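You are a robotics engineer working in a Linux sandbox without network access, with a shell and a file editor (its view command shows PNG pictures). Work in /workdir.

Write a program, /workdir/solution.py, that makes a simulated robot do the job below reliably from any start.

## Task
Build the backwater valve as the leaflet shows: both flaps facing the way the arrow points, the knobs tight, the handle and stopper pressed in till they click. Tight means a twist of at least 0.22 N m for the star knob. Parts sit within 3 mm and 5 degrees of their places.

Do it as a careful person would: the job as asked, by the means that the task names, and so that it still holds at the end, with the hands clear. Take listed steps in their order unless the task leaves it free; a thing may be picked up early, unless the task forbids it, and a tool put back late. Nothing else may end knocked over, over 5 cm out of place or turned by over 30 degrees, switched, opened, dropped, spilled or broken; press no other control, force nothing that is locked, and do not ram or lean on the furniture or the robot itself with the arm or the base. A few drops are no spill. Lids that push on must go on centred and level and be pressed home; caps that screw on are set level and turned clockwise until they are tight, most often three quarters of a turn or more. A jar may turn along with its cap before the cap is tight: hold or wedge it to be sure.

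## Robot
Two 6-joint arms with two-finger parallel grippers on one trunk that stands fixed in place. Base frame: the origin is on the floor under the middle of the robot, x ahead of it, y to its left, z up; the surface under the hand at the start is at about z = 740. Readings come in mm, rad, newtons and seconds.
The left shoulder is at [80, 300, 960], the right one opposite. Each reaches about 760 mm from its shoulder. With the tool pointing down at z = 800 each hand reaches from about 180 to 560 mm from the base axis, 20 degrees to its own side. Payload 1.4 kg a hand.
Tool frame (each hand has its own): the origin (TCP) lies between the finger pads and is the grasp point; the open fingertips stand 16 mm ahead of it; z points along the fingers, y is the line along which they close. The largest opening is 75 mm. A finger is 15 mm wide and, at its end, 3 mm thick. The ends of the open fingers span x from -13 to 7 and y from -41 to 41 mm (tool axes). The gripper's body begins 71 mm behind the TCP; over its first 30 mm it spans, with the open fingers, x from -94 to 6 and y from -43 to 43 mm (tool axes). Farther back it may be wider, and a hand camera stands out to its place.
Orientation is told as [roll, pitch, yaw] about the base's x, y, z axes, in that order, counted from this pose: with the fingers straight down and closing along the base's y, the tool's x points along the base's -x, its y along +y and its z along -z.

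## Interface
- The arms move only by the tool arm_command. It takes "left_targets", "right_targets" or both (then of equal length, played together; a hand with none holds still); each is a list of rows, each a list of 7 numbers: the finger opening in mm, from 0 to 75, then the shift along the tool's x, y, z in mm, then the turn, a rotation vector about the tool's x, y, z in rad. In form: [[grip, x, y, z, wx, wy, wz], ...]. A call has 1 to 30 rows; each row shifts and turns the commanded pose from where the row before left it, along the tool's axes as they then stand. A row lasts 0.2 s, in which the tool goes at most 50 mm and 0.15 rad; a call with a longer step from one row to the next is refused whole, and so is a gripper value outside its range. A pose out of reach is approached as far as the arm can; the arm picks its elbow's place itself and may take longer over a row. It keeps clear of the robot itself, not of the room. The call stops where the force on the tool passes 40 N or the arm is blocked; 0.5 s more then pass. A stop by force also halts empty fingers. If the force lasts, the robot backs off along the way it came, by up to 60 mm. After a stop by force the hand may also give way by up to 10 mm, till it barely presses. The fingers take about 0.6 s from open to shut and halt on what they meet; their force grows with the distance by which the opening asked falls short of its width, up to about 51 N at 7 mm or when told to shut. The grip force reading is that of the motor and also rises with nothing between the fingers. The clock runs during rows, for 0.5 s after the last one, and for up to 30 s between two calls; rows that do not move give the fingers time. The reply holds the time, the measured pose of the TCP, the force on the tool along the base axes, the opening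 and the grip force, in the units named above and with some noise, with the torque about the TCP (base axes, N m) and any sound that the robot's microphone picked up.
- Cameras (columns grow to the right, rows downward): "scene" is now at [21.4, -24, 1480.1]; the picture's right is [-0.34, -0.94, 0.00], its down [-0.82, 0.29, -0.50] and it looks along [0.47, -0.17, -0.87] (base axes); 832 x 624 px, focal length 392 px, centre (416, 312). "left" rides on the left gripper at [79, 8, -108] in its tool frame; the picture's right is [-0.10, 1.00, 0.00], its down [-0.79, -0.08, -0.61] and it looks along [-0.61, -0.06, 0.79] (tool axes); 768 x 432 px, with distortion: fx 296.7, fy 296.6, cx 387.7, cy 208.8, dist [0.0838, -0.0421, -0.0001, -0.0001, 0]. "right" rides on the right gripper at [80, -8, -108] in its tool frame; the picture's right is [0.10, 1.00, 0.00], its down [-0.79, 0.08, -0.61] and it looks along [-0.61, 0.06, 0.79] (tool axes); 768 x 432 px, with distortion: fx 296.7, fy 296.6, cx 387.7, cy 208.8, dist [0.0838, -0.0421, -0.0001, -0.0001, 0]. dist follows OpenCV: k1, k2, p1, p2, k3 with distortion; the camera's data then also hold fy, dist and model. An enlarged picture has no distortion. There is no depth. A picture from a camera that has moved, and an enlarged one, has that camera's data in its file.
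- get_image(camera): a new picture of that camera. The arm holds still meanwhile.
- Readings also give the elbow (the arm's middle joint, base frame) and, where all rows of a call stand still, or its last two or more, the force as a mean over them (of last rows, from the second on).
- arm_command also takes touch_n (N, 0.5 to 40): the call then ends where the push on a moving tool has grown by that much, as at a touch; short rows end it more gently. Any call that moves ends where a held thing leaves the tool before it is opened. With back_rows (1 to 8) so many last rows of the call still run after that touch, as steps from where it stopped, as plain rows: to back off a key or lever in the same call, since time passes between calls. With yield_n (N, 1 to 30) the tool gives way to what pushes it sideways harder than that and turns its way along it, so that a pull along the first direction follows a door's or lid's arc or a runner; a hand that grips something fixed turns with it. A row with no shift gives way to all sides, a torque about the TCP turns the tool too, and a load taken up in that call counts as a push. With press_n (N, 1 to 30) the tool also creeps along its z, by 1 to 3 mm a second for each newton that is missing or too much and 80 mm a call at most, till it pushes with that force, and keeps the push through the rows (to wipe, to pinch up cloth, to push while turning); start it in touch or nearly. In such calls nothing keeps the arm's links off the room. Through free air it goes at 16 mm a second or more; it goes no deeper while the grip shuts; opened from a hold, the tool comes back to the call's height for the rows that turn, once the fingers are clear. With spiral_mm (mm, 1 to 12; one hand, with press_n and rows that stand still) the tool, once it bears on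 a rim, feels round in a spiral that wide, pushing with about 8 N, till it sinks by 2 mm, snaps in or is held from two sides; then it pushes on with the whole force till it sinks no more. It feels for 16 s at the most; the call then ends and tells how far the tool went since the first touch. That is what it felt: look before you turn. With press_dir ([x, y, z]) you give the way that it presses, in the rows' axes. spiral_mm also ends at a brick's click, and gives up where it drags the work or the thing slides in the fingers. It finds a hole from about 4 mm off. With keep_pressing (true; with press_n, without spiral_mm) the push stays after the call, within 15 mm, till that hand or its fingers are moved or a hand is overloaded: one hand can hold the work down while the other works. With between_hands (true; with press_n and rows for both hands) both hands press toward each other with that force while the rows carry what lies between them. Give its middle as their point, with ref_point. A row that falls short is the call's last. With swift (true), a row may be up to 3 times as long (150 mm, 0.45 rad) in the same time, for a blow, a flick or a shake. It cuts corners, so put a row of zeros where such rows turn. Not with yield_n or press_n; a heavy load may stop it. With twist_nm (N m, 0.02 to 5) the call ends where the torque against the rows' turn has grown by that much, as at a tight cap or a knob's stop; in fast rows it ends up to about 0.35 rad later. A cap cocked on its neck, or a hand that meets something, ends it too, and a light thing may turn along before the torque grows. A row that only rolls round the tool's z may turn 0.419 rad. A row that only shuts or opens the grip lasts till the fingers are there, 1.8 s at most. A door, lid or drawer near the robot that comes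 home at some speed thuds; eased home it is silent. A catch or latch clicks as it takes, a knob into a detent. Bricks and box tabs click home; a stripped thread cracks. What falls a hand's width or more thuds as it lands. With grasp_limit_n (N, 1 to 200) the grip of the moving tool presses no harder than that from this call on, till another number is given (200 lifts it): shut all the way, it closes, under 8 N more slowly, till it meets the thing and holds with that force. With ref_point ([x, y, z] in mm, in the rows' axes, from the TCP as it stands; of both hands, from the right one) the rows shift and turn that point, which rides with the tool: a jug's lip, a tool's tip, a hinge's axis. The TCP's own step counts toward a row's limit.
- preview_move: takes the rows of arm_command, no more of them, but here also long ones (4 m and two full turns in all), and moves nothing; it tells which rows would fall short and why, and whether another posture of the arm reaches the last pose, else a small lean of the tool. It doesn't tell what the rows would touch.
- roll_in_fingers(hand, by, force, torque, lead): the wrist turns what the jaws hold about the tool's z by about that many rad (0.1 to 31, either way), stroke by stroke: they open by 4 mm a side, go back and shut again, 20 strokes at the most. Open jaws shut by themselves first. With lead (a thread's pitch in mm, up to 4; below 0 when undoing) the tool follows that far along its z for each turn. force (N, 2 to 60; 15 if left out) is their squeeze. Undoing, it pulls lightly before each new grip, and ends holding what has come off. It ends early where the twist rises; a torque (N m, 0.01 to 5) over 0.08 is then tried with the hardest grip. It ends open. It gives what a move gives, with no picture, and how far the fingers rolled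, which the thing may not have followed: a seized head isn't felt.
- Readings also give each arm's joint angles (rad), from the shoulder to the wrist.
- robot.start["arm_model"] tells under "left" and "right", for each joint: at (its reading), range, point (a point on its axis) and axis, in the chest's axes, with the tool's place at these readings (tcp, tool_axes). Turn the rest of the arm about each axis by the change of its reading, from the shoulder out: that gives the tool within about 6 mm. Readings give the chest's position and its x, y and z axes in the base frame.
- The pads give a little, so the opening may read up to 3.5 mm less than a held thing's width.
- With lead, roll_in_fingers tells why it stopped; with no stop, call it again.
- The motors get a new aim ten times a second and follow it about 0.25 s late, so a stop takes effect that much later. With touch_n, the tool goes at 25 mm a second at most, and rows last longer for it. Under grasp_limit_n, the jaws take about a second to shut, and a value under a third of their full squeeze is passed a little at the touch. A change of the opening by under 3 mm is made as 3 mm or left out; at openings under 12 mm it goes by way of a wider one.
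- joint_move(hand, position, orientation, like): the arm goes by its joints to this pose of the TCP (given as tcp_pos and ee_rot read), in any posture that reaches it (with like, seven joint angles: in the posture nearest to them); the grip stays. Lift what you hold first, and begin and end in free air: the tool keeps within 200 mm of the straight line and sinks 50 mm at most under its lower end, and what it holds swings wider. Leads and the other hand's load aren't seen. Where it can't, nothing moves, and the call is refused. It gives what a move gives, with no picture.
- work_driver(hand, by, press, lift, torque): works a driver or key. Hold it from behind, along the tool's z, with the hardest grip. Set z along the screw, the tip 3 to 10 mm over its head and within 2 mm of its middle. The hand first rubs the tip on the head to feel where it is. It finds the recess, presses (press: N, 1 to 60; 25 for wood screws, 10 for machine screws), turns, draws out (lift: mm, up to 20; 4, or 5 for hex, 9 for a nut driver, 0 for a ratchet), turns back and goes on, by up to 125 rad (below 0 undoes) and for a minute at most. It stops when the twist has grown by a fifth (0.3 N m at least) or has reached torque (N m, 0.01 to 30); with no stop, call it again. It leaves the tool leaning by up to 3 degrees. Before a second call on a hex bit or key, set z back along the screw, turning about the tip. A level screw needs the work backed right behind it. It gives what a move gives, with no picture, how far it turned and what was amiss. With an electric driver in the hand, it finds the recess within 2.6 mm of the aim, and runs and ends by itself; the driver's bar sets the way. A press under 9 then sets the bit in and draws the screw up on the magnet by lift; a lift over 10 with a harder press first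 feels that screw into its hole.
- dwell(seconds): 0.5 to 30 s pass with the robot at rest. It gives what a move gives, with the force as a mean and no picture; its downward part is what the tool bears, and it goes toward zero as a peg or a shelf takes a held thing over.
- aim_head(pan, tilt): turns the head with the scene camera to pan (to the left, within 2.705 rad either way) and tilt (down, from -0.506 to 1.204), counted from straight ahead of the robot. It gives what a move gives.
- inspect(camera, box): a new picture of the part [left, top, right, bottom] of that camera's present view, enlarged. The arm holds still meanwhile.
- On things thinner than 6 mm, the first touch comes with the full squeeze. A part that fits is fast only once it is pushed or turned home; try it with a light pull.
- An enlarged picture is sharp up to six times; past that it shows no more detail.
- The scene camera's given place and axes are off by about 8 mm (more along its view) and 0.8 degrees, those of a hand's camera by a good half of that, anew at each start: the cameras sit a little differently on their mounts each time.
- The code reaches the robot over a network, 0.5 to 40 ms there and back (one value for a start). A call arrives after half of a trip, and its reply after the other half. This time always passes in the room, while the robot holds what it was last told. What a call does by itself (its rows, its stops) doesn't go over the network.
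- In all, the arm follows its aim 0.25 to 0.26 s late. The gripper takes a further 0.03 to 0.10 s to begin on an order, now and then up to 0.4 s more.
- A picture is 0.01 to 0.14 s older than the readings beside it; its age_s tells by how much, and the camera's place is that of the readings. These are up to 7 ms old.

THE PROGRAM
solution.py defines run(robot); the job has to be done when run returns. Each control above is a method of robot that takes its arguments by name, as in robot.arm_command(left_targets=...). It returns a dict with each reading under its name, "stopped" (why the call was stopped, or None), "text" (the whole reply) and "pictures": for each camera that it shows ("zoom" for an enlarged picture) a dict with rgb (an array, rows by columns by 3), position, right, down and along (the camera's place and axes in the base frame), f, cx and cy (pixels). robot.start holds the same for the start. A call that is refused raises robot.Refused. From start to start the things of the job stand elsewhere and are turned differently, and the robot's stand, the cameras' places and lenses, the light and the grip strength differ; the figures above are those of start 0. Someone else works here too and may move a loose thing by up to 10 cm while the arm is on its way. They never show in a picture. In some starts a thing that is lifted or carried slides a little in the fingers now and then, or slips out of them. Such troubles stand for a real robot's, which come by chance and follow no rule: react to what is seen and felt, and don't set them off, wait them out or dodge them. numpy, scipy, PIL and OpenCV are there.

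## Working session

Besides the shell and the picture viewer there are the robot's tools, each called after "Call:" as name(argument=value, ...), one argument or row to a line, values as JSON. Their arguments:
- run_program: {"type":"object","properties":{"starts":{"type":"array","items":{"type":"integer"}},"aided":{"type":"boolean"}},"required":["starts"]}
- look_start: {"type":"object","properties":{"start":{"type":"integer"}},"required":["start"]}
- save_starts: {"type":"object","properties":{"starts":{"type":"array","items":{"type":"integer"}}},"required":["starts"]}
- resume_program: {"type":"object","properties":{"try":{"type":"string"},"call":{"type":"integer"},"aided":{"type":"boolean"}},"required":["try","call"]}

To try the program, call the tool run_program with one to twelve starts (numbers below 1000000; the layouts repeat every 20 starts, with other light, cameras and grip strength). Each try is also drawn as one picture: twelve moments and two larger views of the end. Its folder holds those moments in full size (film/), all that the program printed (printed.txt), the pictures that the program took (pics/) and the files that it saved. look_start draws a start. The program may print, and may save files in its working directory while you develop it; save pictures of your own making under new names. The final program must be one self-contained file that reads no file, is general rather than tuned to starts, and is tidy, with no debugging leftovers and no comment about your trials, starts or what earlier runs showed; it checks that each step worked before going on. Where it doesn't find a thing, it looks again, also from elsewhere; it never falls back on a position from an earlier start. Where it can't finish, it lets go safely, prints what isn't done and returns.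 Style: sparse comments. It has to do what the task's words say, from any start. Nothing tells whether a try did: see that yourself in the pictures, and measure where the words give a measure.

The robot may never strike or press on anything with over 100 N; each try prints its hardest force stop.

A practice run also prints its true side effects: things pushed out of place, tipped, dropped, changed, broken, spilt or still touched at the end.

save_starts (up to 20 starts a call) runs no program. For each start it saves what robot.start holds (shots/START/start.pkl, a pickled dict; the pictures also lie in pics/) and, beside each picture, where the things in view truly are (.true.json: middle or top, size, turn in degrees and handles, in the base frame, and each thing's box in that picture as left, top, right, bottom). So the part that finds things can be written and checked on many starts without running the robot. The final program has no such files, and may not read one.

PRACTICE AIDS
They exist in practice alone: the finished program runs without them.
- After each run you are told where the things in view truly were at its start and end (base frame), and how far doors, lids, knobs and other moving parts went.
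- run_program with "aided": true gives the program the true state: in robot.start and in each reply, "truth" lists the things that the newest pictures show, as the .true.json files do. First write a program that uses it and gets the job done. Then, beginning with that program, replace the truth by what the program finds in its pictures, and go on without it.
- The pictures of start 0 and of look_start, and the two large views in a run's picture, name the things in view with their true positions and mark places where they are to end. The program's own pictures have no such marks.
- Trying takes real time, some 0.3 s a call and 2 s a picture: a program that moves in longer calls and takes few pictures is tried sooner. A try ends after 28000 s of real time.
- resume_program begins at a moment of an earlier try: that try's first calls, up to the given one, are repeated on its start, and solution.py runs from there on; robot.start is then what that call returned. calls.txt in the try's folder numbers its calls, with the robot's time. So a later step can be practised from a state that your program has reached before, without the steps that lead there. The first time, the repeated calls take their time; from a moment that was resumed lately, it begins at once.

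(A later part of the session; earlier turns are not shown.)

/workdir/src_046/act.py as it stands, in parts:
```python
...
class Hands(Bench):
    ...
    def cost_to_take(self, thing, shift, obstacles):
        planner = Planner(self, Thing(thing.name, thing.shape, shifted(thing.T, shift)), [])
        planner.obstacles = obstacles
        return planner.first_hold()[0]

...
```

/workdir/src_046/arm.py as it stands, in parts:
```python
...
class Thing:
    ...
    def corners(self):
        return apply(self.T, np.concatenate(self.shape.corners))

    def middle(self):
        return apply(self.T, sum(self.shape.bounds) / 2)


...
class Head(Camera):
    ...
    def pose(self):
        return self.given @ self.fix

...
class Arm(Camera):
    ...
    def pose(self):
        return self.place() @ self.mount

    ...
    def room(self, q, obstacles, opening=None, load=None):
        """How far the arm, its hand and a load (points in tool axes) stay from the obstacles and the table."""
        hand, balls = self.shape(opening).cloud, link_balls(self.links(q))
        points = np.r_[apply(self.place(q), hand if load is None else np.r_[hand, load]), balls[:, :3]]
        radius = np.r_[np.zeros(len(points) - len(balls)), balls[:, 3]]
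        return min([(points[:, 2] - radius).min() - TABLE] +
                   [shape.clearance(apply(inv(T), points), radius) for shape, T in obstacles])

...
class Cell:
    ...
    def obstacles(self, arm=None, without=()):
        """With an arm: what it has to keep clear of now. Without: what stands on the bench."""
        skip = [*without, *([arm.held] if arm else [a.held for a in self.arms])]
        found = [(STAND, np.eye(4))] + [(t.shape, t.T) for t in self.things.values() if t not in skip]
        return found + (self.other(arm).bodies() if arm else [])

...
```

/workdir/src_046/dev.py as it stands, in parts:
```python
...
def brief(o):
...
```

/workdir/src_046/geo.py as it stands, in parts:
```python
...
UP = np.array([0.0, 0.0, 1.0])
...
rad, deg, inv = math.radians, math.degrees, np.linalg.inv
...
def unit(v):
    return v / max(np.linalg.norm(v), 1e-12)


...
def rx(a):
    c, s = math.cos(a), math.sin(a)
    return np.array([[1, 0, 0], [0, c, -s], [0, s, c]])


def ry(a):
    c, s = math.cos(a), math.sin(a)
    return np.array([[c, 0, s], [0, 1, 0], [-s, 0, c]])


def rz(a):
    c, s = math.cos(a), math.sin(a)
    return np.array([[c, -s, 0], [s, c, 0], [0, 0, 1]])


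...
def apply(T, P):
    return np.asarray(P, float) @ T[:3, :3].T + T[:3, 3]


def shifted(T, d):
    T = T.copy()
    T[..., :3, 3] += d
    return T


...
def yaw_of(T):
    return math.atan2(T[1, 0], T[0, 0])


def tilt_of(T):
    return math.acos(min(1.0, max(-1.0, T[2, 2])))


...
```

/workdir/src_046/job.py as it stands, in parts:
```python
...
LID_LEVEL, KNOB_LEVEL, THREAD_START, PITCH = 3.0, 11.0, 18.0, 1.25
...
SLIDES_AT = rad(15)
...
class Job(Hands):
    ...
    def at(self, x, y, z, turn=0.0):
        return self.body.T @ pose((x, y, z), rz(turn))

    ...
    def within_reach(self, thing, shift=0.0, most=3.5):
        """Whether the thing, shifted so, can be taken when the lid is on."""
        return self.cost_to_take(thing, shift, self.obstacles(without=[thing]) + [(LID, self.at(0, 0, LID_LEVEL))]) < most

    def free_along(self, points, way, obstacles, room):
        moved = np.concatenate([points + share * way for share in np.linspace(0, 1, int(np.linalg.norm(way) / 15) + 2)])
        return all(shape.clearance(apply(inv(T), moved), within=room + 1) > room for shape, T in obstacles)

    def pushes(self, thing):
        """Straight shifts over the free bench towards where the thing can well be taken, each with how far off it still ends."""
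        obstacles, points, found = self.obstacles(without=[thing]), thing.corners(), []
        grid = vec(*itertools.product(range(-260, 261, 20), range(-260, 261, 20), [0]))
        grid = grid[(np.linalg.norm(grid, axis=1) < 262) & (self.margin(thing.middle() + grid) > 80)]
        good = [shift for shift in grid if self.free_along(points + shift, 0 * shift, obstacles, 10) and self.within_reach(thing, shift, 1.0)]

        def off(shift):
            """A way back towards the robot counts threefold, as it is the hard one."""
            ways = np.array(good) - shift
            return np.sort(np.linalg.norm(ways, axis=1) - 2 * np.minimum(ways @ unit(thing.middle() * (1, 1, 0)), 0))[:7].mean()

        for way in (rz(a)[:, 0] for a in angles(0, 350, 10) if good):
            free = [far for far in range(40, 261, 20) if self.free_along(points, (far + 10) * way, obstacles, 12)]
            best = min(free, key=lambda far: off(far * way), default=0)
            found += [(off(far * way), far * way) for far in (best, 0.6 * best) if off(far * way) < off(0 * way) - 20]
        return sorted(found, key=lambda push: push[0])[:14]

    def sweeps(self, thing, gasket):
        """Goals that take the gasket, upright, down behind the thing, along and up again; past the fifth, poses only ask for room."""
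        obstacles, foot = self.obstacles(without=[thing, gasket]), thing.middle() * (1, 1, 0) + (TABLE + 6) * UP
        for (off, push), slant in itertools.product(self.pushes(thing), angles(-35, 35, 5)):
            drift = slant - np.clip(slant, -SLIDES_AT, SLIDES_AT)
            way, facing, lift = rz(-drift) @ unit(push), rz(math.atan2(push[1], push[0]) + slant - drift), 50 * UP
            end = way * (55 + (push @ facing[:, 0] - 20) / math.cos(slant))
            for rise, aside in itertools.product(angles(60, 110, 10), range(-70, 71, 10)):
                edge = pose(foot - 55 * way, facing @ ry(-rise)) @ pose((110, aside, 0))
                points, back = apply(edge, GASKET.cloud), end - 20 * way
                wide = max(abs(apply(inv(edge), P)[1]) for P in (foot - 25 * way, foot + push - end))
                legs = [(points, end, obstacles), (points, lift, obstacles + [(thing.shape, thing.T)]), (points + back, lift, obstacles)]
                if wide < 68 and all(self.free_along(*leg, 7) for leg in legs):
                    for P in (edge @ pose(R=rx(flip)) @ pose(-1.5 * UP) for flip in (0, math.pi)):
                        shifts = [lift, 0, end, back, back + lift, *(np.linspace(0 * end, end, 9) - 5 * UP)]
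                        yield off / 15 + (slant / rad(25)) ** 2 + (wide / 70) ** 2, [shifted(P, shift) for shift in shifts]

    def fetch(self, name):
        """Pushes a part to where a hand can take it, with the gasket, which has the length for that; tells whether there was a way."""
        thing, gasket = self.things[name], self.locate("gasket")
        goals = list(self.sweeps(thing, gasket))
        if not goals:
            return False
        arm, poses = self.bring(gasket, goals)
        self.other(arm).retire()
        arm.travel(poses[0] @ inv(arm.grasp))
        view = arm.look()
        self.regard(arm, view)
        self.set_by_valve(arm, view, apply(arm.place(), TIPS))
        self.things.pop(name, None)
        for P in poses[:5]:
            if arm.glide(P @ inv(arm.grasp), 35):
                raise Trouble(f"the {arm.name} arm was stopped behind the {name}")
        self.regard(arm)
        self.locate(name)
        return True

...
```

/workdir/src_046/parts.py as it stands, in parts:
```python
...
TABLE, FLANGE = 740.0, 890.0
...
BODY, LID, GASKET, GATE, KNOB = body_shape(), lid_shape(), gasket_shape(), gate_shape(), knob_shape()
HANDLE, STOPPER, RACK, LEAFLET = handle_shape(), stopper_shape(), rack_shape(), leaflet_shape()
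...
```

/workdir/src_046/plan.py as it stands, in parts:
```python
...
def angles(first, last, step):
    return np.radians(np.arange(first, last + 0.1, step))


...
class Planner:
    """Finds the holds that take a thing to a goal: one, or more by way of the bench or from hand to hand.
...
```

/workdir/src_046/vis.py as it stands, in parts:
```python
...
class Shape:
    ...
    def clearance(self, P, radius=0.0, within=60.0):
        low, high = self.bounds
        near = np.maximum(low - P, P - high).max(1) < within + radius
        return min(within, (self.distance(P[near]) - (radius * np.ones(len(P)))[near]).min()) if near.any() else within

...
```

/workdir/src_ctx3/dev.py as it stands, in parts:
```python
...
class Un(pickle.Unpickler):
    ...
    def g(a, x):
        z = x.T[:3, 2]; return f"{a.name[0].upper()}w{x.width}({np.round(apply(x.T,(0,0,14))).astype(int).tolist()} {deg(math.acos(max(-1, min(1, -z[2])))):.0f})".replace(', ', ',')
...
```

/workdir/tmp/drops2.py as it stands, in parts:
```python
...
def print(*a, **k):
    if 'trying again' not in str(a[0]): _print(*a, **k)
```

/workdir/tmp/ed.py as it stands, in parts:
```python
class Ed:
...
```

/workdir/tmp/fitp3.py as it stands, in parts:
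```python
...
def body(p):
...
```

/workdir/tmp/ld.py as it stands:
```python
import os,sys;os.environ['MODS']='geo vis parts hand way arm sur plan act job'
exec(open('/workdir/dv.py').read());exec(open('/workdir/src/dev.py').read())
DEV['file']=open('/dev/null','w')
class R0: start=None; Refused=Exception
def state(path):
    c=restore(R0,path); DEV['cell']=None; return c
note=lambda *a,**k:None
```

View /workdir/tmp/m.png

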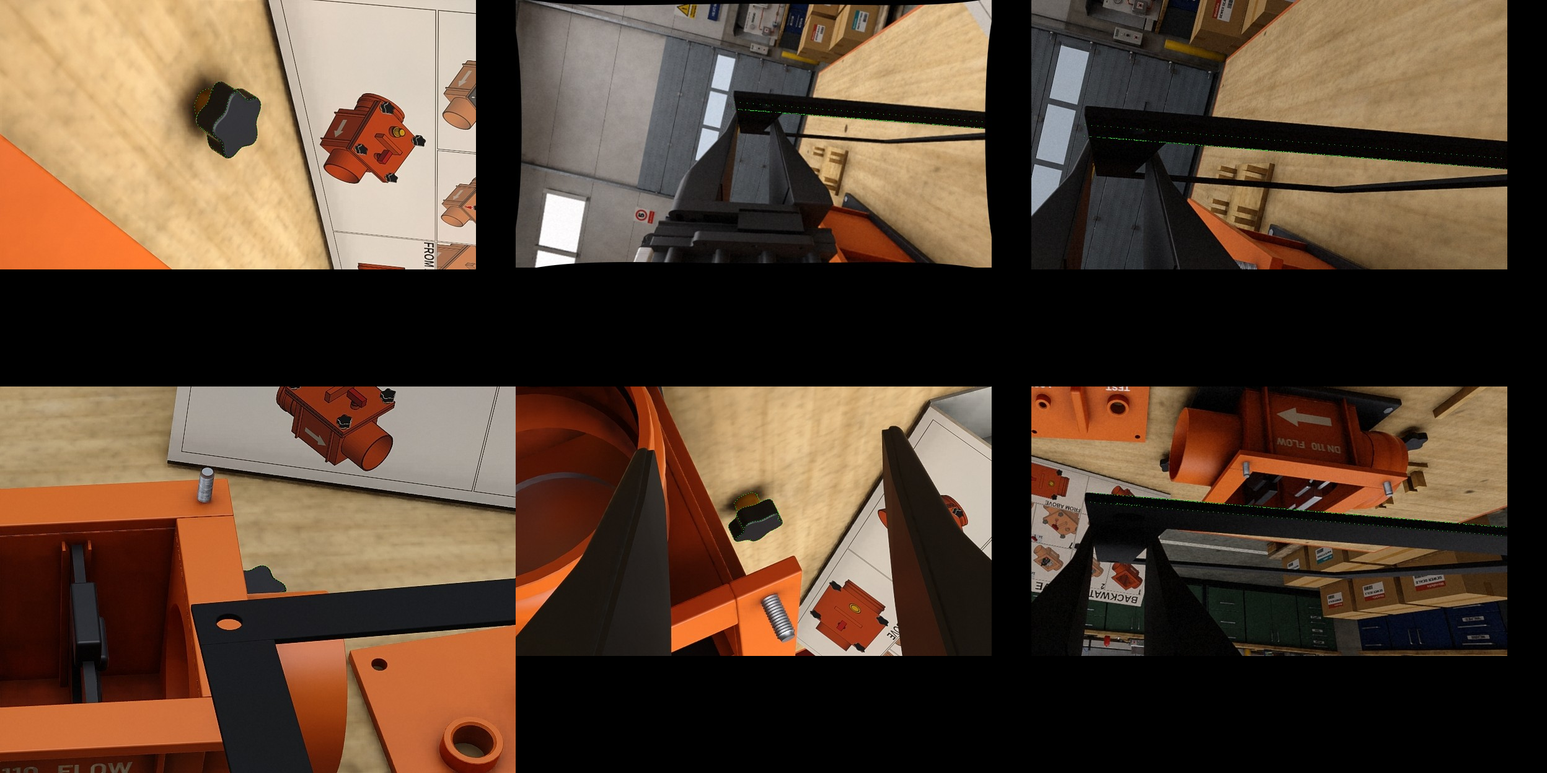

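```bash
cd /workdir && ls runs/047_start88/state*; cat > tmp/q3.py <<'EOF'
exec(open('/workdir/tmp/ld.py').read())
job=state('/workdir/runs/047_start88/state_173.pkl')
k=job.things['knob 1']
B=job.body.T
print('arm bases', [apply(inv(B),a.kin.base).round(0) for a in job.arms], LEAFLET.bounds)
for without in ([k],[k,job.things['lid'],job.things['gasket']]):
    obs=job.obstacles(without=without)+[(LID,job.at(0,0,LID_LEVEL))]
    xs=range(100,301,20)
    print('    ',' '.join('%4d'%x for x in xs))
    for y in range(220,39,-20):
        row=[]
        for x in xs:
            sh=apply(B,(x,y,-150))-k.T[:3,3]
            free=job.free_along(k.corners()+sh,0*sh,job.obstacles(without=[k]),2)
            c=job.cost_to_take(k,sh,obs) if free else -1
            row.append('   #' if c<0 else '   .' if np.isinf(c) else '%4.1f'%c)
        print('%4d'%y,' '.join(row))
EOF
time python3 tmp/q3.py; grep -l "fetch knob" runs/*/log.txt; for r in $(grep -l "fetch knob" runs/03*/log.txt runs/02[5-9]*/log.txt); do echo $r; grep -E "thing knob|way KNOB|fetch" $r | sed -E 's/ +/ /g' | awk '$1>60 && $1<420' | grep -E "fetch|way" | cut -c1-110; done
```

```text
runs/047_start88/state_118.pkl
runs/047_start88/state_173.pkl
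runs/047_start88/state_361.pkl
runs/047_start88/state_403.pkl
runs/047_start88/state_62.pkl
arm bases [array([-337., -513.,   70.]), array([ 263., -512.,   70.])] (array([-210.,  -96.,    0.]), array([210.,  97., 265.]))
      100  120  140  160  180  200  220  240  260  280  300
 220    .    .    .    .    .    .    .    .    #    #    #
 200    .    .    .    .    .    .    .    .    .    .    .
 180    .    .    .  1.8  1.5  1.4  1.3  1.4  1.4  1.4    .
 160    .    . 13.1  1.1  0.7  0.6  0.6  0.5  0.5  0.7  0.6
 140    .    .    .  1.7  1.0  0.3  0.3  0.3  0.3  0.3  0.3
 120    .    .    . 12.3  0.8  0.5  0.2  0.2  0.2  0.2  0.3
 100    .    .    .    . 13.9  0.5  0.1  0.6    #    #    #
  80    #    #    #    .    .    #    #    #    #    #    #
  60    #    #    #    .  2.5    #    #    #    #    #    #
  40    #    #    #    #  9.5 11.8    #    #    #    #    #
      100  120  140  160  180  200  220  240  260  280  300
 220    .    .    .    .    .    .    .    .    #    #    #
 200    .    .    .    .    .    .    .    .    .    .    .
 180    .    .    .  1.6  1.3  1.2  1.1  1.0  1.0  1.0  1.1
 160    .    . 13.1  1.1  0.6  0.2  0.2  0.2  0.2  0.2  0.2
 140    .    .    .  0.9  0.5  0.2  0.2  0.2  0.2  0.2  0.2
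 120    .    .    . 12.3  0.5  0.5  0.2  0.2  0.2  0.2  0.2
 100    .    .    .    .  0.3  0.2  0.1  0.1    #    #    #
  80    #    #    #    .  0.9    #    #    #    #    #    #
  60    #    #    #    .  0.8    #    #    #    #    #    #
  40    #    #    #    #  0.9  0.2    #    #    #    #    #
runs/026_start18/log.txt
runs/027_start8/log.txt
runs/028_start8/log.txt
runs/031_start11/log.txt
runs/032_start48/log.txt
runs/034_start4/log.txt
runs/035_start68/log.txt
runs/035_start78/log.txt
runs/047_start88/log.txt
runs/031_start11/log.txt
 106 226s ~ way KNOB sup 0.74 n 163 share [0.99 0.98] <-73.9,-105.2,-142.6 y-1 t56>
 202 433s fetch knob 3
 203 433s TROUBLE in fetch : no way found to get at the knob 3
 204 433s fetch knob 3
 205 433s TROUBLE in fetch : no way found to get at the knob 3
 206 433s fetch knob 3
 207 433s TROUBLE in fetch : no way found to get at the knob 3
 208 433s fetch knob 3
 209 433s TROUBLE in fetch : no way found to get at the knob 3
 210 433s fetch knob 3
 211 433s TROUBLE in fetch : no way found to get at the knob 3
 230 558s fetch knob 3
 232 558s TROUBLE in fetch : no way found to get at the knob 3
 233 558s fetch knob 3
 234 558s TROUBLE in fetch : no way found to get at the knob 3
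 235 558s fetch knob 3
 236 558s TROUBLE in fetch : no way found to get at the knob 3
 237 558s fetch knob 3
 238 558s TROUBLE in fetch : no way found to get at the knob 3
 239 558s fetch knob 3
 240 558s TROUBLE in fetch : no way found to get at the knob 3
runs/032_start48/log.txt
 63 136s ~ way KNOB sup 0.83 n 238 share [1. 1.] <21.2,173.9,-150.2 y52 t0>
 89 200s ~ way KNOB sup 0.68 n 132 share [0.89 0.97] <-182.2,-54.9,-142.6 y-131 t56>
 199 417s fetch knob 1
 258 696s ~ way KNOB sup 0.83 n 157 share [1. 1.] <112.6,145.2,-150.0 y-106 t0>
 262 716s fetch knob 2
 263 716s TROUBLE in fetch : no way found to get at the knob 2
 264 716s fetch knob 1
 279 787s ~ way KNOB sup 0.90 n 44 share [0.46 0.94] <156.1,130.5,-150.0 y-35 t0>
 279 787s fetch knob 2
 280 787s TROUBLE in fetch : no way found to get at the knob 2
 281 787s fetch knob 2
 282 787s TROUBLE in fetch : no way found to get at the knob 2
 283 787s fetch knob 2
 284 787s TROUBLE in fetch : no way found to get at the knob 2
 285 787s fetch knob 2
 286 787s TROUBLE in fetch : no way found to get at the knob 2
runs/034_start4/log.txt
 72 153s ~ way KNOB sup 0.66 n 247 share [1. 0.99] <-52.8,197.0,-150.0 y-87 t0>
 304 697s fetch knob 1
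 305 697s `fetch -> False cpu 34.1
runs/035_start68/log.txt
 63 125s ~ way KNOB sup 0.76 n 240 share [1. 1.] <22.5,174.5,-150.1 y52 t0>
 210 424s fetch knob 1
 268 648s ~ way KNOB sup 0.85 n 110 share [0.64 0.99] <110.8,144.6,-150.1 y-33 t0>
 271 667s `fetch -> True cpu 189.6
 271 667s fetch knob 1
 286 728s ~ way KNOB sup 0.91 n 41 share [0.45 0.98] <157.9,128.1,-150.0 y-34 t0>
 286 728s `fetch -> True cpu 37.1
runs/035_start78/log.txt
 182 382s fetch knob 1
 226 533s ~ way KNOB sup 0.89 n 148 share [1. 1.] <176.5,176.0,-150.0 y-14 t0>
 226 533s `fetch -> True cpu 105.4
runs/026_start18/log.txt
 184 0s fetch knob 1
 195 429s TROUBLE in fetch : the gasket slipped out of the fingers
 200 441s fetch knob 1
 228 515s ~ way KNOB sup 0.90 n 68 share [0.59 0.99] <161.9,198.1,-150.0 y-37 t0>
 228 515s fetch knob 1
 242 557s ~ way KNOB sup 0.87 n 66 share [0.56 1. ] <161.1,147.0,-150.0 y-47 t0>
runs/027_start8/log.txt
 62 118s ~ way KNOB sup 0.85 n 255 share [1. 0.99] <21.8,173.4,-150.1 y53 t0>
 65 126s ~ way KNOB sup 0.86 n 135 share [1. 1.] <-226.5,-20.5,-150.0 y26 t0>
 123 248s ~ way KNOB sup 0.86 n 135 share [1. 1.] <-226.5,-20.5,-150.0 y25 t0>
 182 372s fetch knob 1
 184 372s ~ way KNOB sup 0.86 n 135 share [1. 1.] <-226.5,-20.5,-150.0 y25 t0>
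 210 441s ~ way KNOB sup 0.86 n 135 share [1. 1.] <-226.5,-20.5,-150.0 y26 t0>
 211 441s ~ way KNOB sup 0.85 n 92 share [0.8 1. ] <156.1,219.8,-150.0 y-39 t0>
 211 441s fetch knob 2
 213 441s ~ way KNOB sup 0.87 n 135 share [1. 1.] <-226.5,-20.5,-150.0 y25 t0>
 214 441s ~ way KNOB sup 0.85 n 92 share [0.8 1. ] <156.2,219.8,-150.0 y-39 t0>
 214 441s TROUBLE in fetch : no way found to get at the knob 2
 216 441s ~ way KNOB sup 0.87 n 135 share [1. 1.] <-226.5,-20.5,-150.0 y25 t0>
 217 441s ~ way KNOB sup 0.84 n 87 share [0.81 1. ] <156.2,219.9,-150.0 y31 t0>
 217 441s fetch knob 2
 219 441s ~ way KNOB sup 0.87 n 135 share [1. 1.] <-226.5,-20.5,-150.0 y25 t0>
 220 441s ~ way KNOB sup 0.86 n 93 share [0.8 1. ] <156.1,219.8,-150.0 y-39 t0>
 220 441s TROUBLE in fetch : no way found to get at the knob 2
 222 441s ~ way KNOB sup 0.87 n 135 share [1. 1.] <-226.5,-20.5,-150.0 y25 t0>
 223 441s ~ way KNOB sup 0.86 n 93 share [0.8 1. ] <156.1,219.8,-150.0 y-39 t0>
 225 441s ~ way KNOB sup 0.86 n 135 share [1. 1.] <-226.5,-20.5,-150.0 y26 t0>
 226 441s ~ way KNOB sup 0.85 n 91 share [0.8 1. ] <156.1,219.8,-150.0 y-40 t0>
 260 509s ~ way KNOB sup 0.86 n 135 share [1. 1.] <-226.5,-20.5,-150.0 y26 t0>
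 261 509s ~ way KNOB sup 0.85 n 92 share [0.81 1. ] <156.2,219.8,-150.0 y-39 t0>
 309 579s ~ way KNOB sup 0.86 n 135 share [1. 1.] <-226.5,-20.5,-150.0 y26 t0>
runs/028_start8/log.txt
 182 0s fetch knob 1
 184 0s ~ way KNOB sup 0.87 n 135 share [1. 1.] <-226.5,-20.5,-150.0 y25 t0>
 224 539s ~ way KNOB sup 0.88 n 135 share [1. 1.] <-226.5,-20.5,-150.0 y25 t0>
 227 548s ~ way KNOB sup 0.84 n 220 share [0.96 0.99] <113.6,178.7,-149.9 y-68 t0>
 228 556s fetch knob 2
 230 556s ~ way KNOB sup 0.88 n 135 share [1. 1.] <-226.5,-20.5,-150.0 y25 t0>
 243 617s ~ way KNOB sup 0.88 n 135 share [1. 1.] <-226.5,-20.5,-150.0 y26 t0>
 244 617s ~ way KNOB sup 0.91 n 66 share [0.62 0.99] <151.1,180.6,-150.0 y14 t0>
 244 617s fetch knob 2
 246 617s ~ way KNOB sup 0.88 n 135 share [1. 1.] <-226.5,-20.6,-150.0 y25 t0>
 259 685s ~ way KNOB sup 0.88 n 135 share [1. 1.] <-226.5,-20.5,-150.0 y25 t0>
 260 685s ~ way KNOB sup 0.87 n 128 share [1. 1.] <215.6,138.5,-150.0 y26 t0>
 262 685s ~ way KNOB sup 0.88 n 135 share [1. 1.] <-226.5,-20.5,-150.0 y25 t0>
 306 790s ~ way KNOB sup 0.88 n 135 share [1. 1.] <-226.5,-20.5,-150.0 y25 t0>
 353 854s ~ way KNOB sup 0.88 n 135 share [1. 1.] <-226.5,-20.5,-150.0 y26 t0>
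real	0m11.804s
user	0m11.511s
sys	0m0.359s
```

```bash
cd /workdir && grep -n "def gasket_shape" -A12 src/parts.py; grep -n "def knob_shape" -A10 src/parts.py; cat > /tmp/p.py <<'EOF'
exec(open('/workdir/tmp/ed.py').read())
e=Ed('job')
e("SLIDES_AT = rad(15)\n","""SLIDES_AT = rad(5)
# How the gasket is held to move a part: how steep, and how far in from its rim the edge that does it lies.
BLADES = [(rise, 0) for rise in angles(60, 110, 10)] + [(rise, 28) for rise in angles(6, 18, 6)]
""")
e("""        return self.cost_to_take(thing, shift, self.obstacles(without=[thing]) + [(LID, self.at(0, 0, LID_LEVEL))]) < most
""","""        obstacles = self.obstacles(without=[thing, *map(self.things.get, ("gasket", "lid"))])
        return self.cost_to_take(thing, shift, obstacles + [(LID, self.at(0, 0, LID_LEVEL))]) < most
""")
e('''"""Goals that take the gasket, upright, down behind the thing, along and up again; past the fifth, poses only ask for room."""''',
  '''"""Goals that take an edge of the gasket down behind the thing, along and up again; past the fifth, poses only ask for room."""''')
e("""            for rise, aside in itertools.product(angles(60, 110, 10), range(-70, 71, 10)):
                edge = pose(foot - 55 * way, facing @ ry(-rise)) @ pose((110, aside, 0))
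""","""            for (rise, inset), aside in itertools.product(BLADES, range(-70, 71, 10)):
                edge = pose(foot - 55 * way + inset * math.sin(rise) * UP, facing @ ry(-rise)) @ pose((110 - inset, aside, 0))
""")
e("""                wide = max(abs(apply(inv(edge), P)[1]) for P in (foot - 25 * way, foot + push - end))
""","""                wide = max(abs(apply(inv(edge), P)[1]) for P in (foot - 25 * way, foot + push - end)) + inset
""")
EOF
python3 /tmp/p.py; ls runs/035_start78/state* runs/034_start4/state*; cat > tmp/q4.py <<'EOF'
exec(open('/workdir/tmp/ld.py').read())
job=state(sys.argv[1])
for t in job.things.values(): t.missed=[]
for a in job.arms: a.askew=False
k=job.things['knob 1']; g=job.things['gasket']; B=job.body.T
if len(sys.argv)>2: k.T=shifted(k.T,apply(B,(float(sys.argv[2]),float(sys.argv[3]),-150))-k.T[:3,3])
print('knob',apply(inv(B),k.T[:3,3]).round(0), 'within',job.within_reach(k))
t=time.time()
print([(round(o),(B[:3,:3].T@p)[:2].round().tolist()) for o,p in job.pushes(k)])
goals=list(job.sweeps(k,g)); print(len(goals), 'flat',sum(abs(p[0][2,2])>0.9 for c,p in goals), time.time()-t)
def show(c,p):
    a,b=inv(B)@p[1],inv(B)@p[2]
    return f"{c:.2f} from {a[:3,3].round(0)} to {b[:3,3].round(0)} yaw {deg(yaw_of(a)):.0f} tilt {deg(tilt_of(a)):.0f}"
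for c,p in sorted(goals,key=lambda g:g[0])[:6]: print('  ',show(c,p))
if goals:
    pl=Planner(job,g,goals); plan=_solve(pl)
    print(pl.total,[brief(s) if s[0]!='put' else show(next(c for c,p in goals if p is s[1]),s[1]) for s in plan], time.time()-t)
EOF
python3 tmp/q4.py runs/047_start88/state_173.pkl
```

```text
59:def gasket_shape():
60-    s = frame_boxes(Shape(), (82, 64), (110, 90), 0, 3)
61-    for z in (0, 3):
62-        s.loop(rectangle(-110, 110, -90, 90), z).loop(rectangle(-82, 82, -64, 64), z)
63-    for x, y in STUDS:
64-        s.ring(x, y, 4.55, 3)
65-    return s
66-
67-
68-def gate_shape():
69-    """Origin in the middle of the lower edge, x to the flap's side."""
70-    plate = [(0, -59.2), (0, 59.2), (-3, 62.2), (-116.7, 62.2), (-116.7, -62.2), (-3, -62.2)]
71-    s = Shape().loop(plate, -3, ALONG_X).loop(plate, 3, ALONG_X).solid(plate, -3, 3, ALONG_X).ring(-56, 0, 44, -3, ALONG_X)
84:def knob_shape():
85-    """A lobe lies along x."""
86-    a = np.arange(60) * math.pi / 30
87-    star = (16.8 + 2.45 * np.cos(5 * a))[:, None] * np.c_[np.cos(a), np.sin(a)]
88-    s = Shape().loop(star * 1.005, 25.1).loop(star * 0.99, 12.35).drum(0, 0, 8.85, 0, 12.35, rings=(0,))
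89-    for k in range(5):
90-        s.solid(np.r_[[(0, 0)], star[np.arange(-6, 7, 2) + 12 * k] * 0.98], 12.5, 24.9)
91-        s.drum(LOBE_AT, 0, LOBE, 13.4, 24.1, pose(R=rz(k * FIFTH)), ())
92-    return s
93-
94-
runs/034_start4/state_217.pkl
runs/034_start4/state_346.pkl
runs/034_start4/state_431.pkl
runs/034_start4/state_708.pkl
runs/034_start4/state_73.pkl
runs/035_start78/state_1126.pkl
runs/035_start78/state_121.pkl
runs/035_start78/state_1225.pkl
runs/035_start78/state_1274.pkl
runs/035_start78/state_181.pkl
runs/035_start78/state_253.pkl
runs/035_start78/state_324.pkl
runs/035_start78/state_61.pkl
runs/035_start78/state_631.pkl
runs/035_start78/state_794.pkl
runs/035_start78/state_959.pkl
knob [  22.  174. -150.] within False
[(23, [217.0, -38.0]), (29, [150.0, -54.0]), (36, [200.0, 1.0]), (45, [130.0, -23.0]), (67, [120.0, 0.0]), (74, [90.0, -33.0]), (78, [87.0, -50.0]), (101, [61.0, -51.0]), (105, [138.0, 25.0]), (111, [52.0, -30.0]), (122, [83.0, 15.0]), (123, [39.0, -46.0]), (125, [37.0, -31.0]), (131, [30.0, -52.0])]
1796 flat 0 26.45367741584778
   5.22 from [-55. 222. -40.] to [ 72. 189. -40.] yaw 155 tilt 110
   5.22 from [-58. 224. -41.] to [ 70. 190. -41.] yaw 155 tilt 70
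   5.22 from [-38. 215. -35.] to [ 89. 181. -35.] yaw 155 tilt 100
   5.22 from [-41. 216. -36.] to [ 86. 182. -36.] yaw 155 tilt 80
   5.39 from [-60. 209. -40.] to [ 71. 186. -40.] yaw 155 tilt 110
   5.39 from [-63. 210. -41.] to [ 68. 187. -41.] yaw 155 tilt 70
10.643730501581569 ['(take left w28([-96,0,-3] 8))', '(pass <383.7,230.7,884.4 y-153 t28> right w28([96,40,1] 45))', '5.22 from [-41. 216. -36.] to [ 86. 182. -36.] yaw 155 tilt 80'] 66.66235446929932
```

```bash
cd /workdir && grep -n "def body_shape" -A22 src/parts.py; grep -n "def leaflet_shape" -A10 src/parts.py; cat > tmp/q5.py <<'EOF'
exec(open('/workdir/tmp/ld.py').read())
job=state('/workdir/runs/047_start88/state_173.pkl')
k=job.things['knob 1']; B=job.body.T; lf=job.things['leaflet']
foot=k.middle()*(1,1,0)+(TABLE+6)*UP
for yaw in (0,-10,-15,-20):
  for rise in (6,18,30):
    row=[]
    for aside in range(-40,41,10):
        R=B[:3,:3]@rz(rad(yaw)); way=R[:,0]
        edge=pose(foot-35*way+28*math.sin(rad(rise))*UP,R@ry(-rad(rise)))@pose((82,aside,0))
        P=apply(edge,GASKET.cloud); P=np.concatenate([P+s*way for s in np.linspace(0,200,11)])
        row.append('%3.0f/%3.0f'%(BODY.clearance(apply(inv(B),P)),LEAFLET.clearance(apply(inv(lf.T),P))))
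    print(yaw,rise,' '.join(row))
EOF
python3 tmp/q5.py
```

```text
31:def body_shape():
32-    """Origin in the middle of the flange's top, x along the flow."""
33-    s = frame_boxes(frame_boxes(Shape(), (80, 63), (112, 92), -7.5, 0), (80, 63), (85, 68), -140, -1)
34-    rim = rectangle(-111.85, 111.85, -91.85, 91.85)
35-    s.loop(rim, 0).loop(rim, -7.4).loop(rectangle(-80, 80, -63, 63), 0)
36-    s.box(-149, 149, -79, 79, -150, -140, False).loop(rectangle(-149, 149, -79, 79), -149.5)
37-    for x, y in STUDS:
38-        s.drum(x, y, 3.9, 0, 18.5, rings=()).ring(x, y, 3, 19.6)
39-    for x, y in rectangle(-85.2, 85.2, -68, 68):
40-        s.path([(x, y, -140), (x, y, -8)])
41-    return s.drum(76, 0, 55, 85, 165, ALONG_X, (1,)).drum(76, 0, 64, -165, -85, ALONG_X, (), False)
42-
43-
44-def lid_shape():
45-    s = Shape().box(-111.8, 111.8, -91.8, 91.8, 0.3, 8).box(BAR - 6.6, BAR + 6.6, -43.8, 43.8, 8, 35)
46-    for x, y in STUDS:
47-        s.ring(x, y, 4.75, 8)
48-    s.drum(TEST, 0, 17.7, 8, BOSS_TOP - 0.4).ring(TEST, 0, 12.1, BOSS_TOP - 0.4)
49-    return s.drum(LOCK, 0, 11.6, 8, BOSS_TOP - 0.4).ring(LOCK, 0, 5.7, BOSS_TOP - 0.4)
50-
51-
52-def lid_marks():
53-    """What tells the lid's ends apart."""
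113:def leaflet_shape():
114-    board = [(-210, -96, 0), (210, -96, 0), (210, 38, 265), (-210, 38, 265)]
115-    return Shape().path(board, closed=True).hull(board + [(-210, 97, 0), (210, 97, 0)])
116-
117-
118-BODY, LID, GASKET, GATE, KNOB = body_shape(), lid_shape(), gasket_shape(), gate_shape(), knob_shape()
119-HANDLE, STOPPER, RACK, LEAFLET = handle_shape(), stopper_shape(), rack_shape(), leaflet_shape()
120-BLOCK = Shape().box(-35, 35, -35, 35, 0, 34).ring(0, 0, 7, 34)
121-REST = Shape().box(-65, -55, -88, 88, 0, 16, False).box(55, 65, -88, 88, 0, 16, False).box(-55, 55, -10, 10, 0, 16, False)
122-
123-# A rest is a way of lying on the bench, with the turn after which it looks the same; marks tell like ends apart.
0 6  -4/ -6  -4/-15  -4/-24  -4/-31   6/-31  16/-31  26/-32  36/-32  46/-32
0 18  -8/ 16  -4/  7  -4/ -1  -4/-10   6/-19  16/-27  26/-36  36/-45  46/-53
0 30 -10/ 31  -4/ 22  -4/ 13  -4/  5   6/ -4  16/-11  26/-20  35/-23  35/-32
-10 6  -7/ 47  -4/ 38  -4/ 29  -4/ 20  -4/ 11  -4/  3   2/ -6  11/-15  19/-24
-10 18 -27/ 51 -21/ 42 -14/ 33  -4/ 25  -4/ 16  -4/  7   3/ -2  12/ -9  20/-16
-10 30 -28/ 51 -22/ 42 -12/ 33  -4/ 24  -4/ 16  -4/  7   3/ -2  11/ -9  19/-15
-15 6 -10/ 60  -8/ 52  -4/ 43  -4/ 34  -4/ 25  -4/ 16  -4/  8   0/ -1   9/ -9
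-15 18 -39/ 60 -32/ 52 -24/ 43 -14/ 34  -8/ 25  -4/ 16  -4/  8   1/ -1  10/ -9
-15 30 -38/ 60 -31/ 52 -23/ 43 -15/ 34  -8/ 25  -4/ 16  -4/  8   0/ -1  10/ -9
-20 6 -12/ 60 -12/ 53 -10/ 44  -7/ 36  -4/ 28  -4/ 20  -4/ 12  -4/  4  -1/ -5
-20 18 -37/ 60 -39/ 53 -33/ 45 -26/ 36 -18/ 29 -12/ 20  -4/ 11  -4/  4  -0/ -5
-20 30 -39/ 60 -37/ 53 -32/ 45 -27/ 36 -18/ 29 -11/ 20  -4/ 11  -4/  4  -1/ -5
```

```bash
cd /workdir && cat > /tmp/p.py <<'EOF'
exec(open('/workdir/tmp/ed.py').read())
e=Ed('job')
e("""SLIDES_AT = rad(5)
# How the gasket is held to move a part: how steep, and how far in from its rim the edge that does it lies.
BLADES = [(rise, 0) for rise in angles(60, 110, 10)] + [(rise, 28) for rise in angles(6, 18, 6)]
""","""SLIDES_AT, RUN_UP = rad(4), 40.0  # a pushed part goes nearly square to what pushes it, which is set down so far (mm) behind its middle
""")
s=open('/workdir/src/job.py').read()
a=s.index('        for way in (rz(a)[:, 0] for a in angles(0, 350, 10) if good):'); b=s.index('    def fetch(self, name):')
s=s[:a]+'''        for way in (rz(a)[:, 0] for a in angles(0, 350, 10) if good):
            free = itertools.takewhile(lambda far: self.free_along(points, (far + 10) * way, obstacles, 6), range(30, 261, 15))
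            offs = [off(0 * way)] + [off(far * way) for far in list(free)]
            found += [(offs[k], (15 + 15 * k) * way) for k in range(1, np.argmin(offs) + 1) if offs[k] < offs[0] - 15]
        return sorted(found, key=lambda push: push[0])

    def sweeps(self, thing, gasket):
        """Goals that take the gasket, upright, down behind the thing, along and up again; past the fifth, poses only ask for room."""
        obstacles, foot = self.obstacles(without=[thing, gasket]), thing.middle() * (1, 1, 0) + (TABLE + 6) * UP
        for (off, push), slant, rise in itertools.product(self.pushes(thing), angles(-50, 50, 5), angles(60, 110, 10)):
            drift = slant - np.clip(slant, -SLIDES_AT, SLIDES_AT)
            way, facing, lift = rz(-drift) @ unit(push), rz(math.atan2(push[1], push[0]) + slant - drift), 50 * UP
            run, end = (way * far / math.cos(slant) for far in (RUN_UP - 18, RUN_UP - 18 + push @ facing[:, 0]))
            edge = pose(foot - 18 * facing[:, 0] - run, facing @ ry(-rise)) @ pose((110, 0, 0))
            touched = [apply(inv(edge), P)[1] for P in (foot - run, foot + push - end)]
            for wide, aside in sorted((max(abs(y - aside) for y in touched), aside) for aside in range(-150, 151, 6)):
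                points, back = apply(edge, GASKET.cloud + (0, aside, 0)), end - 20 * way
                legs = [(points, end, obstacles), (points, lift, obstacles + [(thing.shape, thing.T)]), (points + back, lift, obstacles)]
                if wide < 72 and all(self.free_along(*leg, 7) for leg in legs):
                    for P in (edge @ pose((0, aside, 0), rx(flip)) @ pose(-1.5 * UP) for flip in (0, math.pi)):
                        shifts = [lift, 0, end, back, back + lift, *(np.linspace(0 * end, end, 9) - 5 * UP)]
                        yield off / 8 + (slant / rad(35)) ** 2 + (wide / 70) ** 2, [shifted(P, shift) for shift in shifts]
                    break

'''+s[b:]
s=s.replace("goals = list(self.sweeps(thing, gasket))","goals = list(itertools.islice(self.sweeps(thing, gasket), 1600))")
open('/workdir/src/job.py','w').write(s)
EOF
python3 /tmp/p.py; cat > tmp/q4.py <<'EOF'
exec(open('/workdir/tmp/ld.py').read())
job=state(sys.argv[1])
for t in job.things.values(): t.missed=[]
for a in job.arms: a.askew=False
k=job.things['knob 1']; g=job.things['gasket']; B=job.body.T
if len(sys.argv)>2: k.T=shifted(k.T,apply(B,(float(sys.argv[2]),float(sys.argv[3]),-150))-k.T[:3,3])
def show(c,p):
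    a,b=inv(B)@p[1],inv(B)@p[2]; d=(b-a)[:2,3]
    return f"{c:.2f} from {a[:2,3].round(0)} by {d.round(0)} way {deg(math.atan2(d[1],d[0])):.0f} tilt {deg(tilt_of(a)):.0f}"
for n in range(4):
    print('knob',apply(inv(B),k.T[:3,3]).round(0), 'within',job.within_reach(k), job.within_reach(k,0,1.0),flush=True)
    if job.within_reach(k): break
    t=time.time()
    goals=list(itertools.islice(job.sweeps(k,g),1600)); print(len(goals),'goals', min([c for c,p in goals],default=0),max([c for c,p in goals],default=0),round(time.time()-t),'s')
    if not goals: break
    pl=Planner(job,g,goals); plan=_solve(pl); p=plan[-1][1]
    print('%.1f'%pl.total,[s[0] for s in plan], show(next(c for c,q in goals if q is p),p), round(time.time()-t),'s')
    way=(p[2]-p[1])[:3,3]; nrm=unit(p[1][:3,2]*(1,1,0)); nrm*=np.sign(nrm@way)
    low=apply(p[2],(-110,0,1.5)); adv=(low-k.middle())@nrm+18
    sl=math.atan2(np.cross(nrm,way)[2],nrm@way); d=rz(np.clip(sl,-rad(3),rad(3)))@nrm
    print('   normal',round(deg(math.atan2(*(B[:3,:3].T@nrm)[1::-1]))))
    k.T=shifted(k.T,d*adv/(d@nrm))
EOF
(timeout 560 python3 tmp/q4.py runs/047_start88/state_173.pkl > tmp/a.txt 2>&1 &) ; timeout 560 python3 tmp/q4.py runs/047_start88/state_173.pkl 148 121; sleep 1; cat tmp/a.txt
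```

```text
knob [ 148.  121. -150.] within False False
84 goals 4.200216925722964 5.391063786223021 22 s
4.7 ['take', 'put'] 4.50 from [ 90. 174.] by [73. 12.] way 9 tilt 80 23 s
   normal 34
knob [ 186.  144. -150.] within True True
knob [  22.  174. -150.] within False False
```

```bash
cd /workdir; cat tmp/a.txt; ps aux | grep q4 | head; cat tmp/q4.py
```

```text
knob [  22.  174. -150.] within False False
agent    21996  0.0  0.0   7696  3216 ?        S    00:11   0:00 timeout 560 python3 tmp/q4.py runs/047_start88/state_173.pkl
agent    22023  0.0  0.0   4320  2652 ?        S    00:12   0:00 grep q4
exec(open('/workdir/tmp/ld.py').read())
job=state(sys.argv[1])
for t in job.things.values(): t.missed=[]
for a in job.arms: a.askew=False
k=job.things['knob 1']; g=job.things['gasket']; B=job.body.T
if len(sys.argv)>2: k.T=shifted(k.T,apply(B,(float(sys.argv[2]),float(sys.argv[3]),-150))-k.T[:3,3])
def show(c,p):
    a,b=inv(B)@p[1],inv(B)@p[2]; d=(b-a)[:2,3]
    return f"{c:.2f} from {a[:2,3].round(0)} by {d.round(0)} way {deg(math.atan2(d[1],d[0])):.0f} tilt {deg(tilt_of(a)):.0f}"
for n in range(4):
    print('knob',apply(inv(B),k.T[:3,3]).round(0), 'within',job.within_reach(k), job.within_reach(k,0,1.0),flush=True)
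    if job.within_reach(k): break
    t=time.time()
    goals=list(itertools.islice(job.sweeps(k,g),1600)); print(len(goals),'goals', min([c for c,p in goals],default=0),max([c for c,p in goals],default=0),round(time.time()-t),'s')
    if not goals: break
    pl=Planner(job,g,goals); plan=_solve(pl); p=plan[-1][1]
    print('%.1f'%pl.total,[s[0] for s in plan], show(next(c for c,q in goals if q is p),p), round(time.time()-t),'s')
    way=(p[2]-p[1])[:3,3]; nrm=unit(p[1][:3,2]*(1,1,0)); nrm*=np.sign(nrm@way)
    low=apply(p[2],(-110,0,1.5)); adv=(low-k.middle())@nrm+18
    sl=math.atan2(np.cross(nrm,way)[2],nrm@way); d=rz(np.clip(sl,-rad(3),rad(3)))@nrm
    print('   normal',round(deg(math.atan2(*(B[:3,:3].T@nrm)[1::-1]))))
    k.T=shifted(k.T,d*adv/(d@nrm))
```

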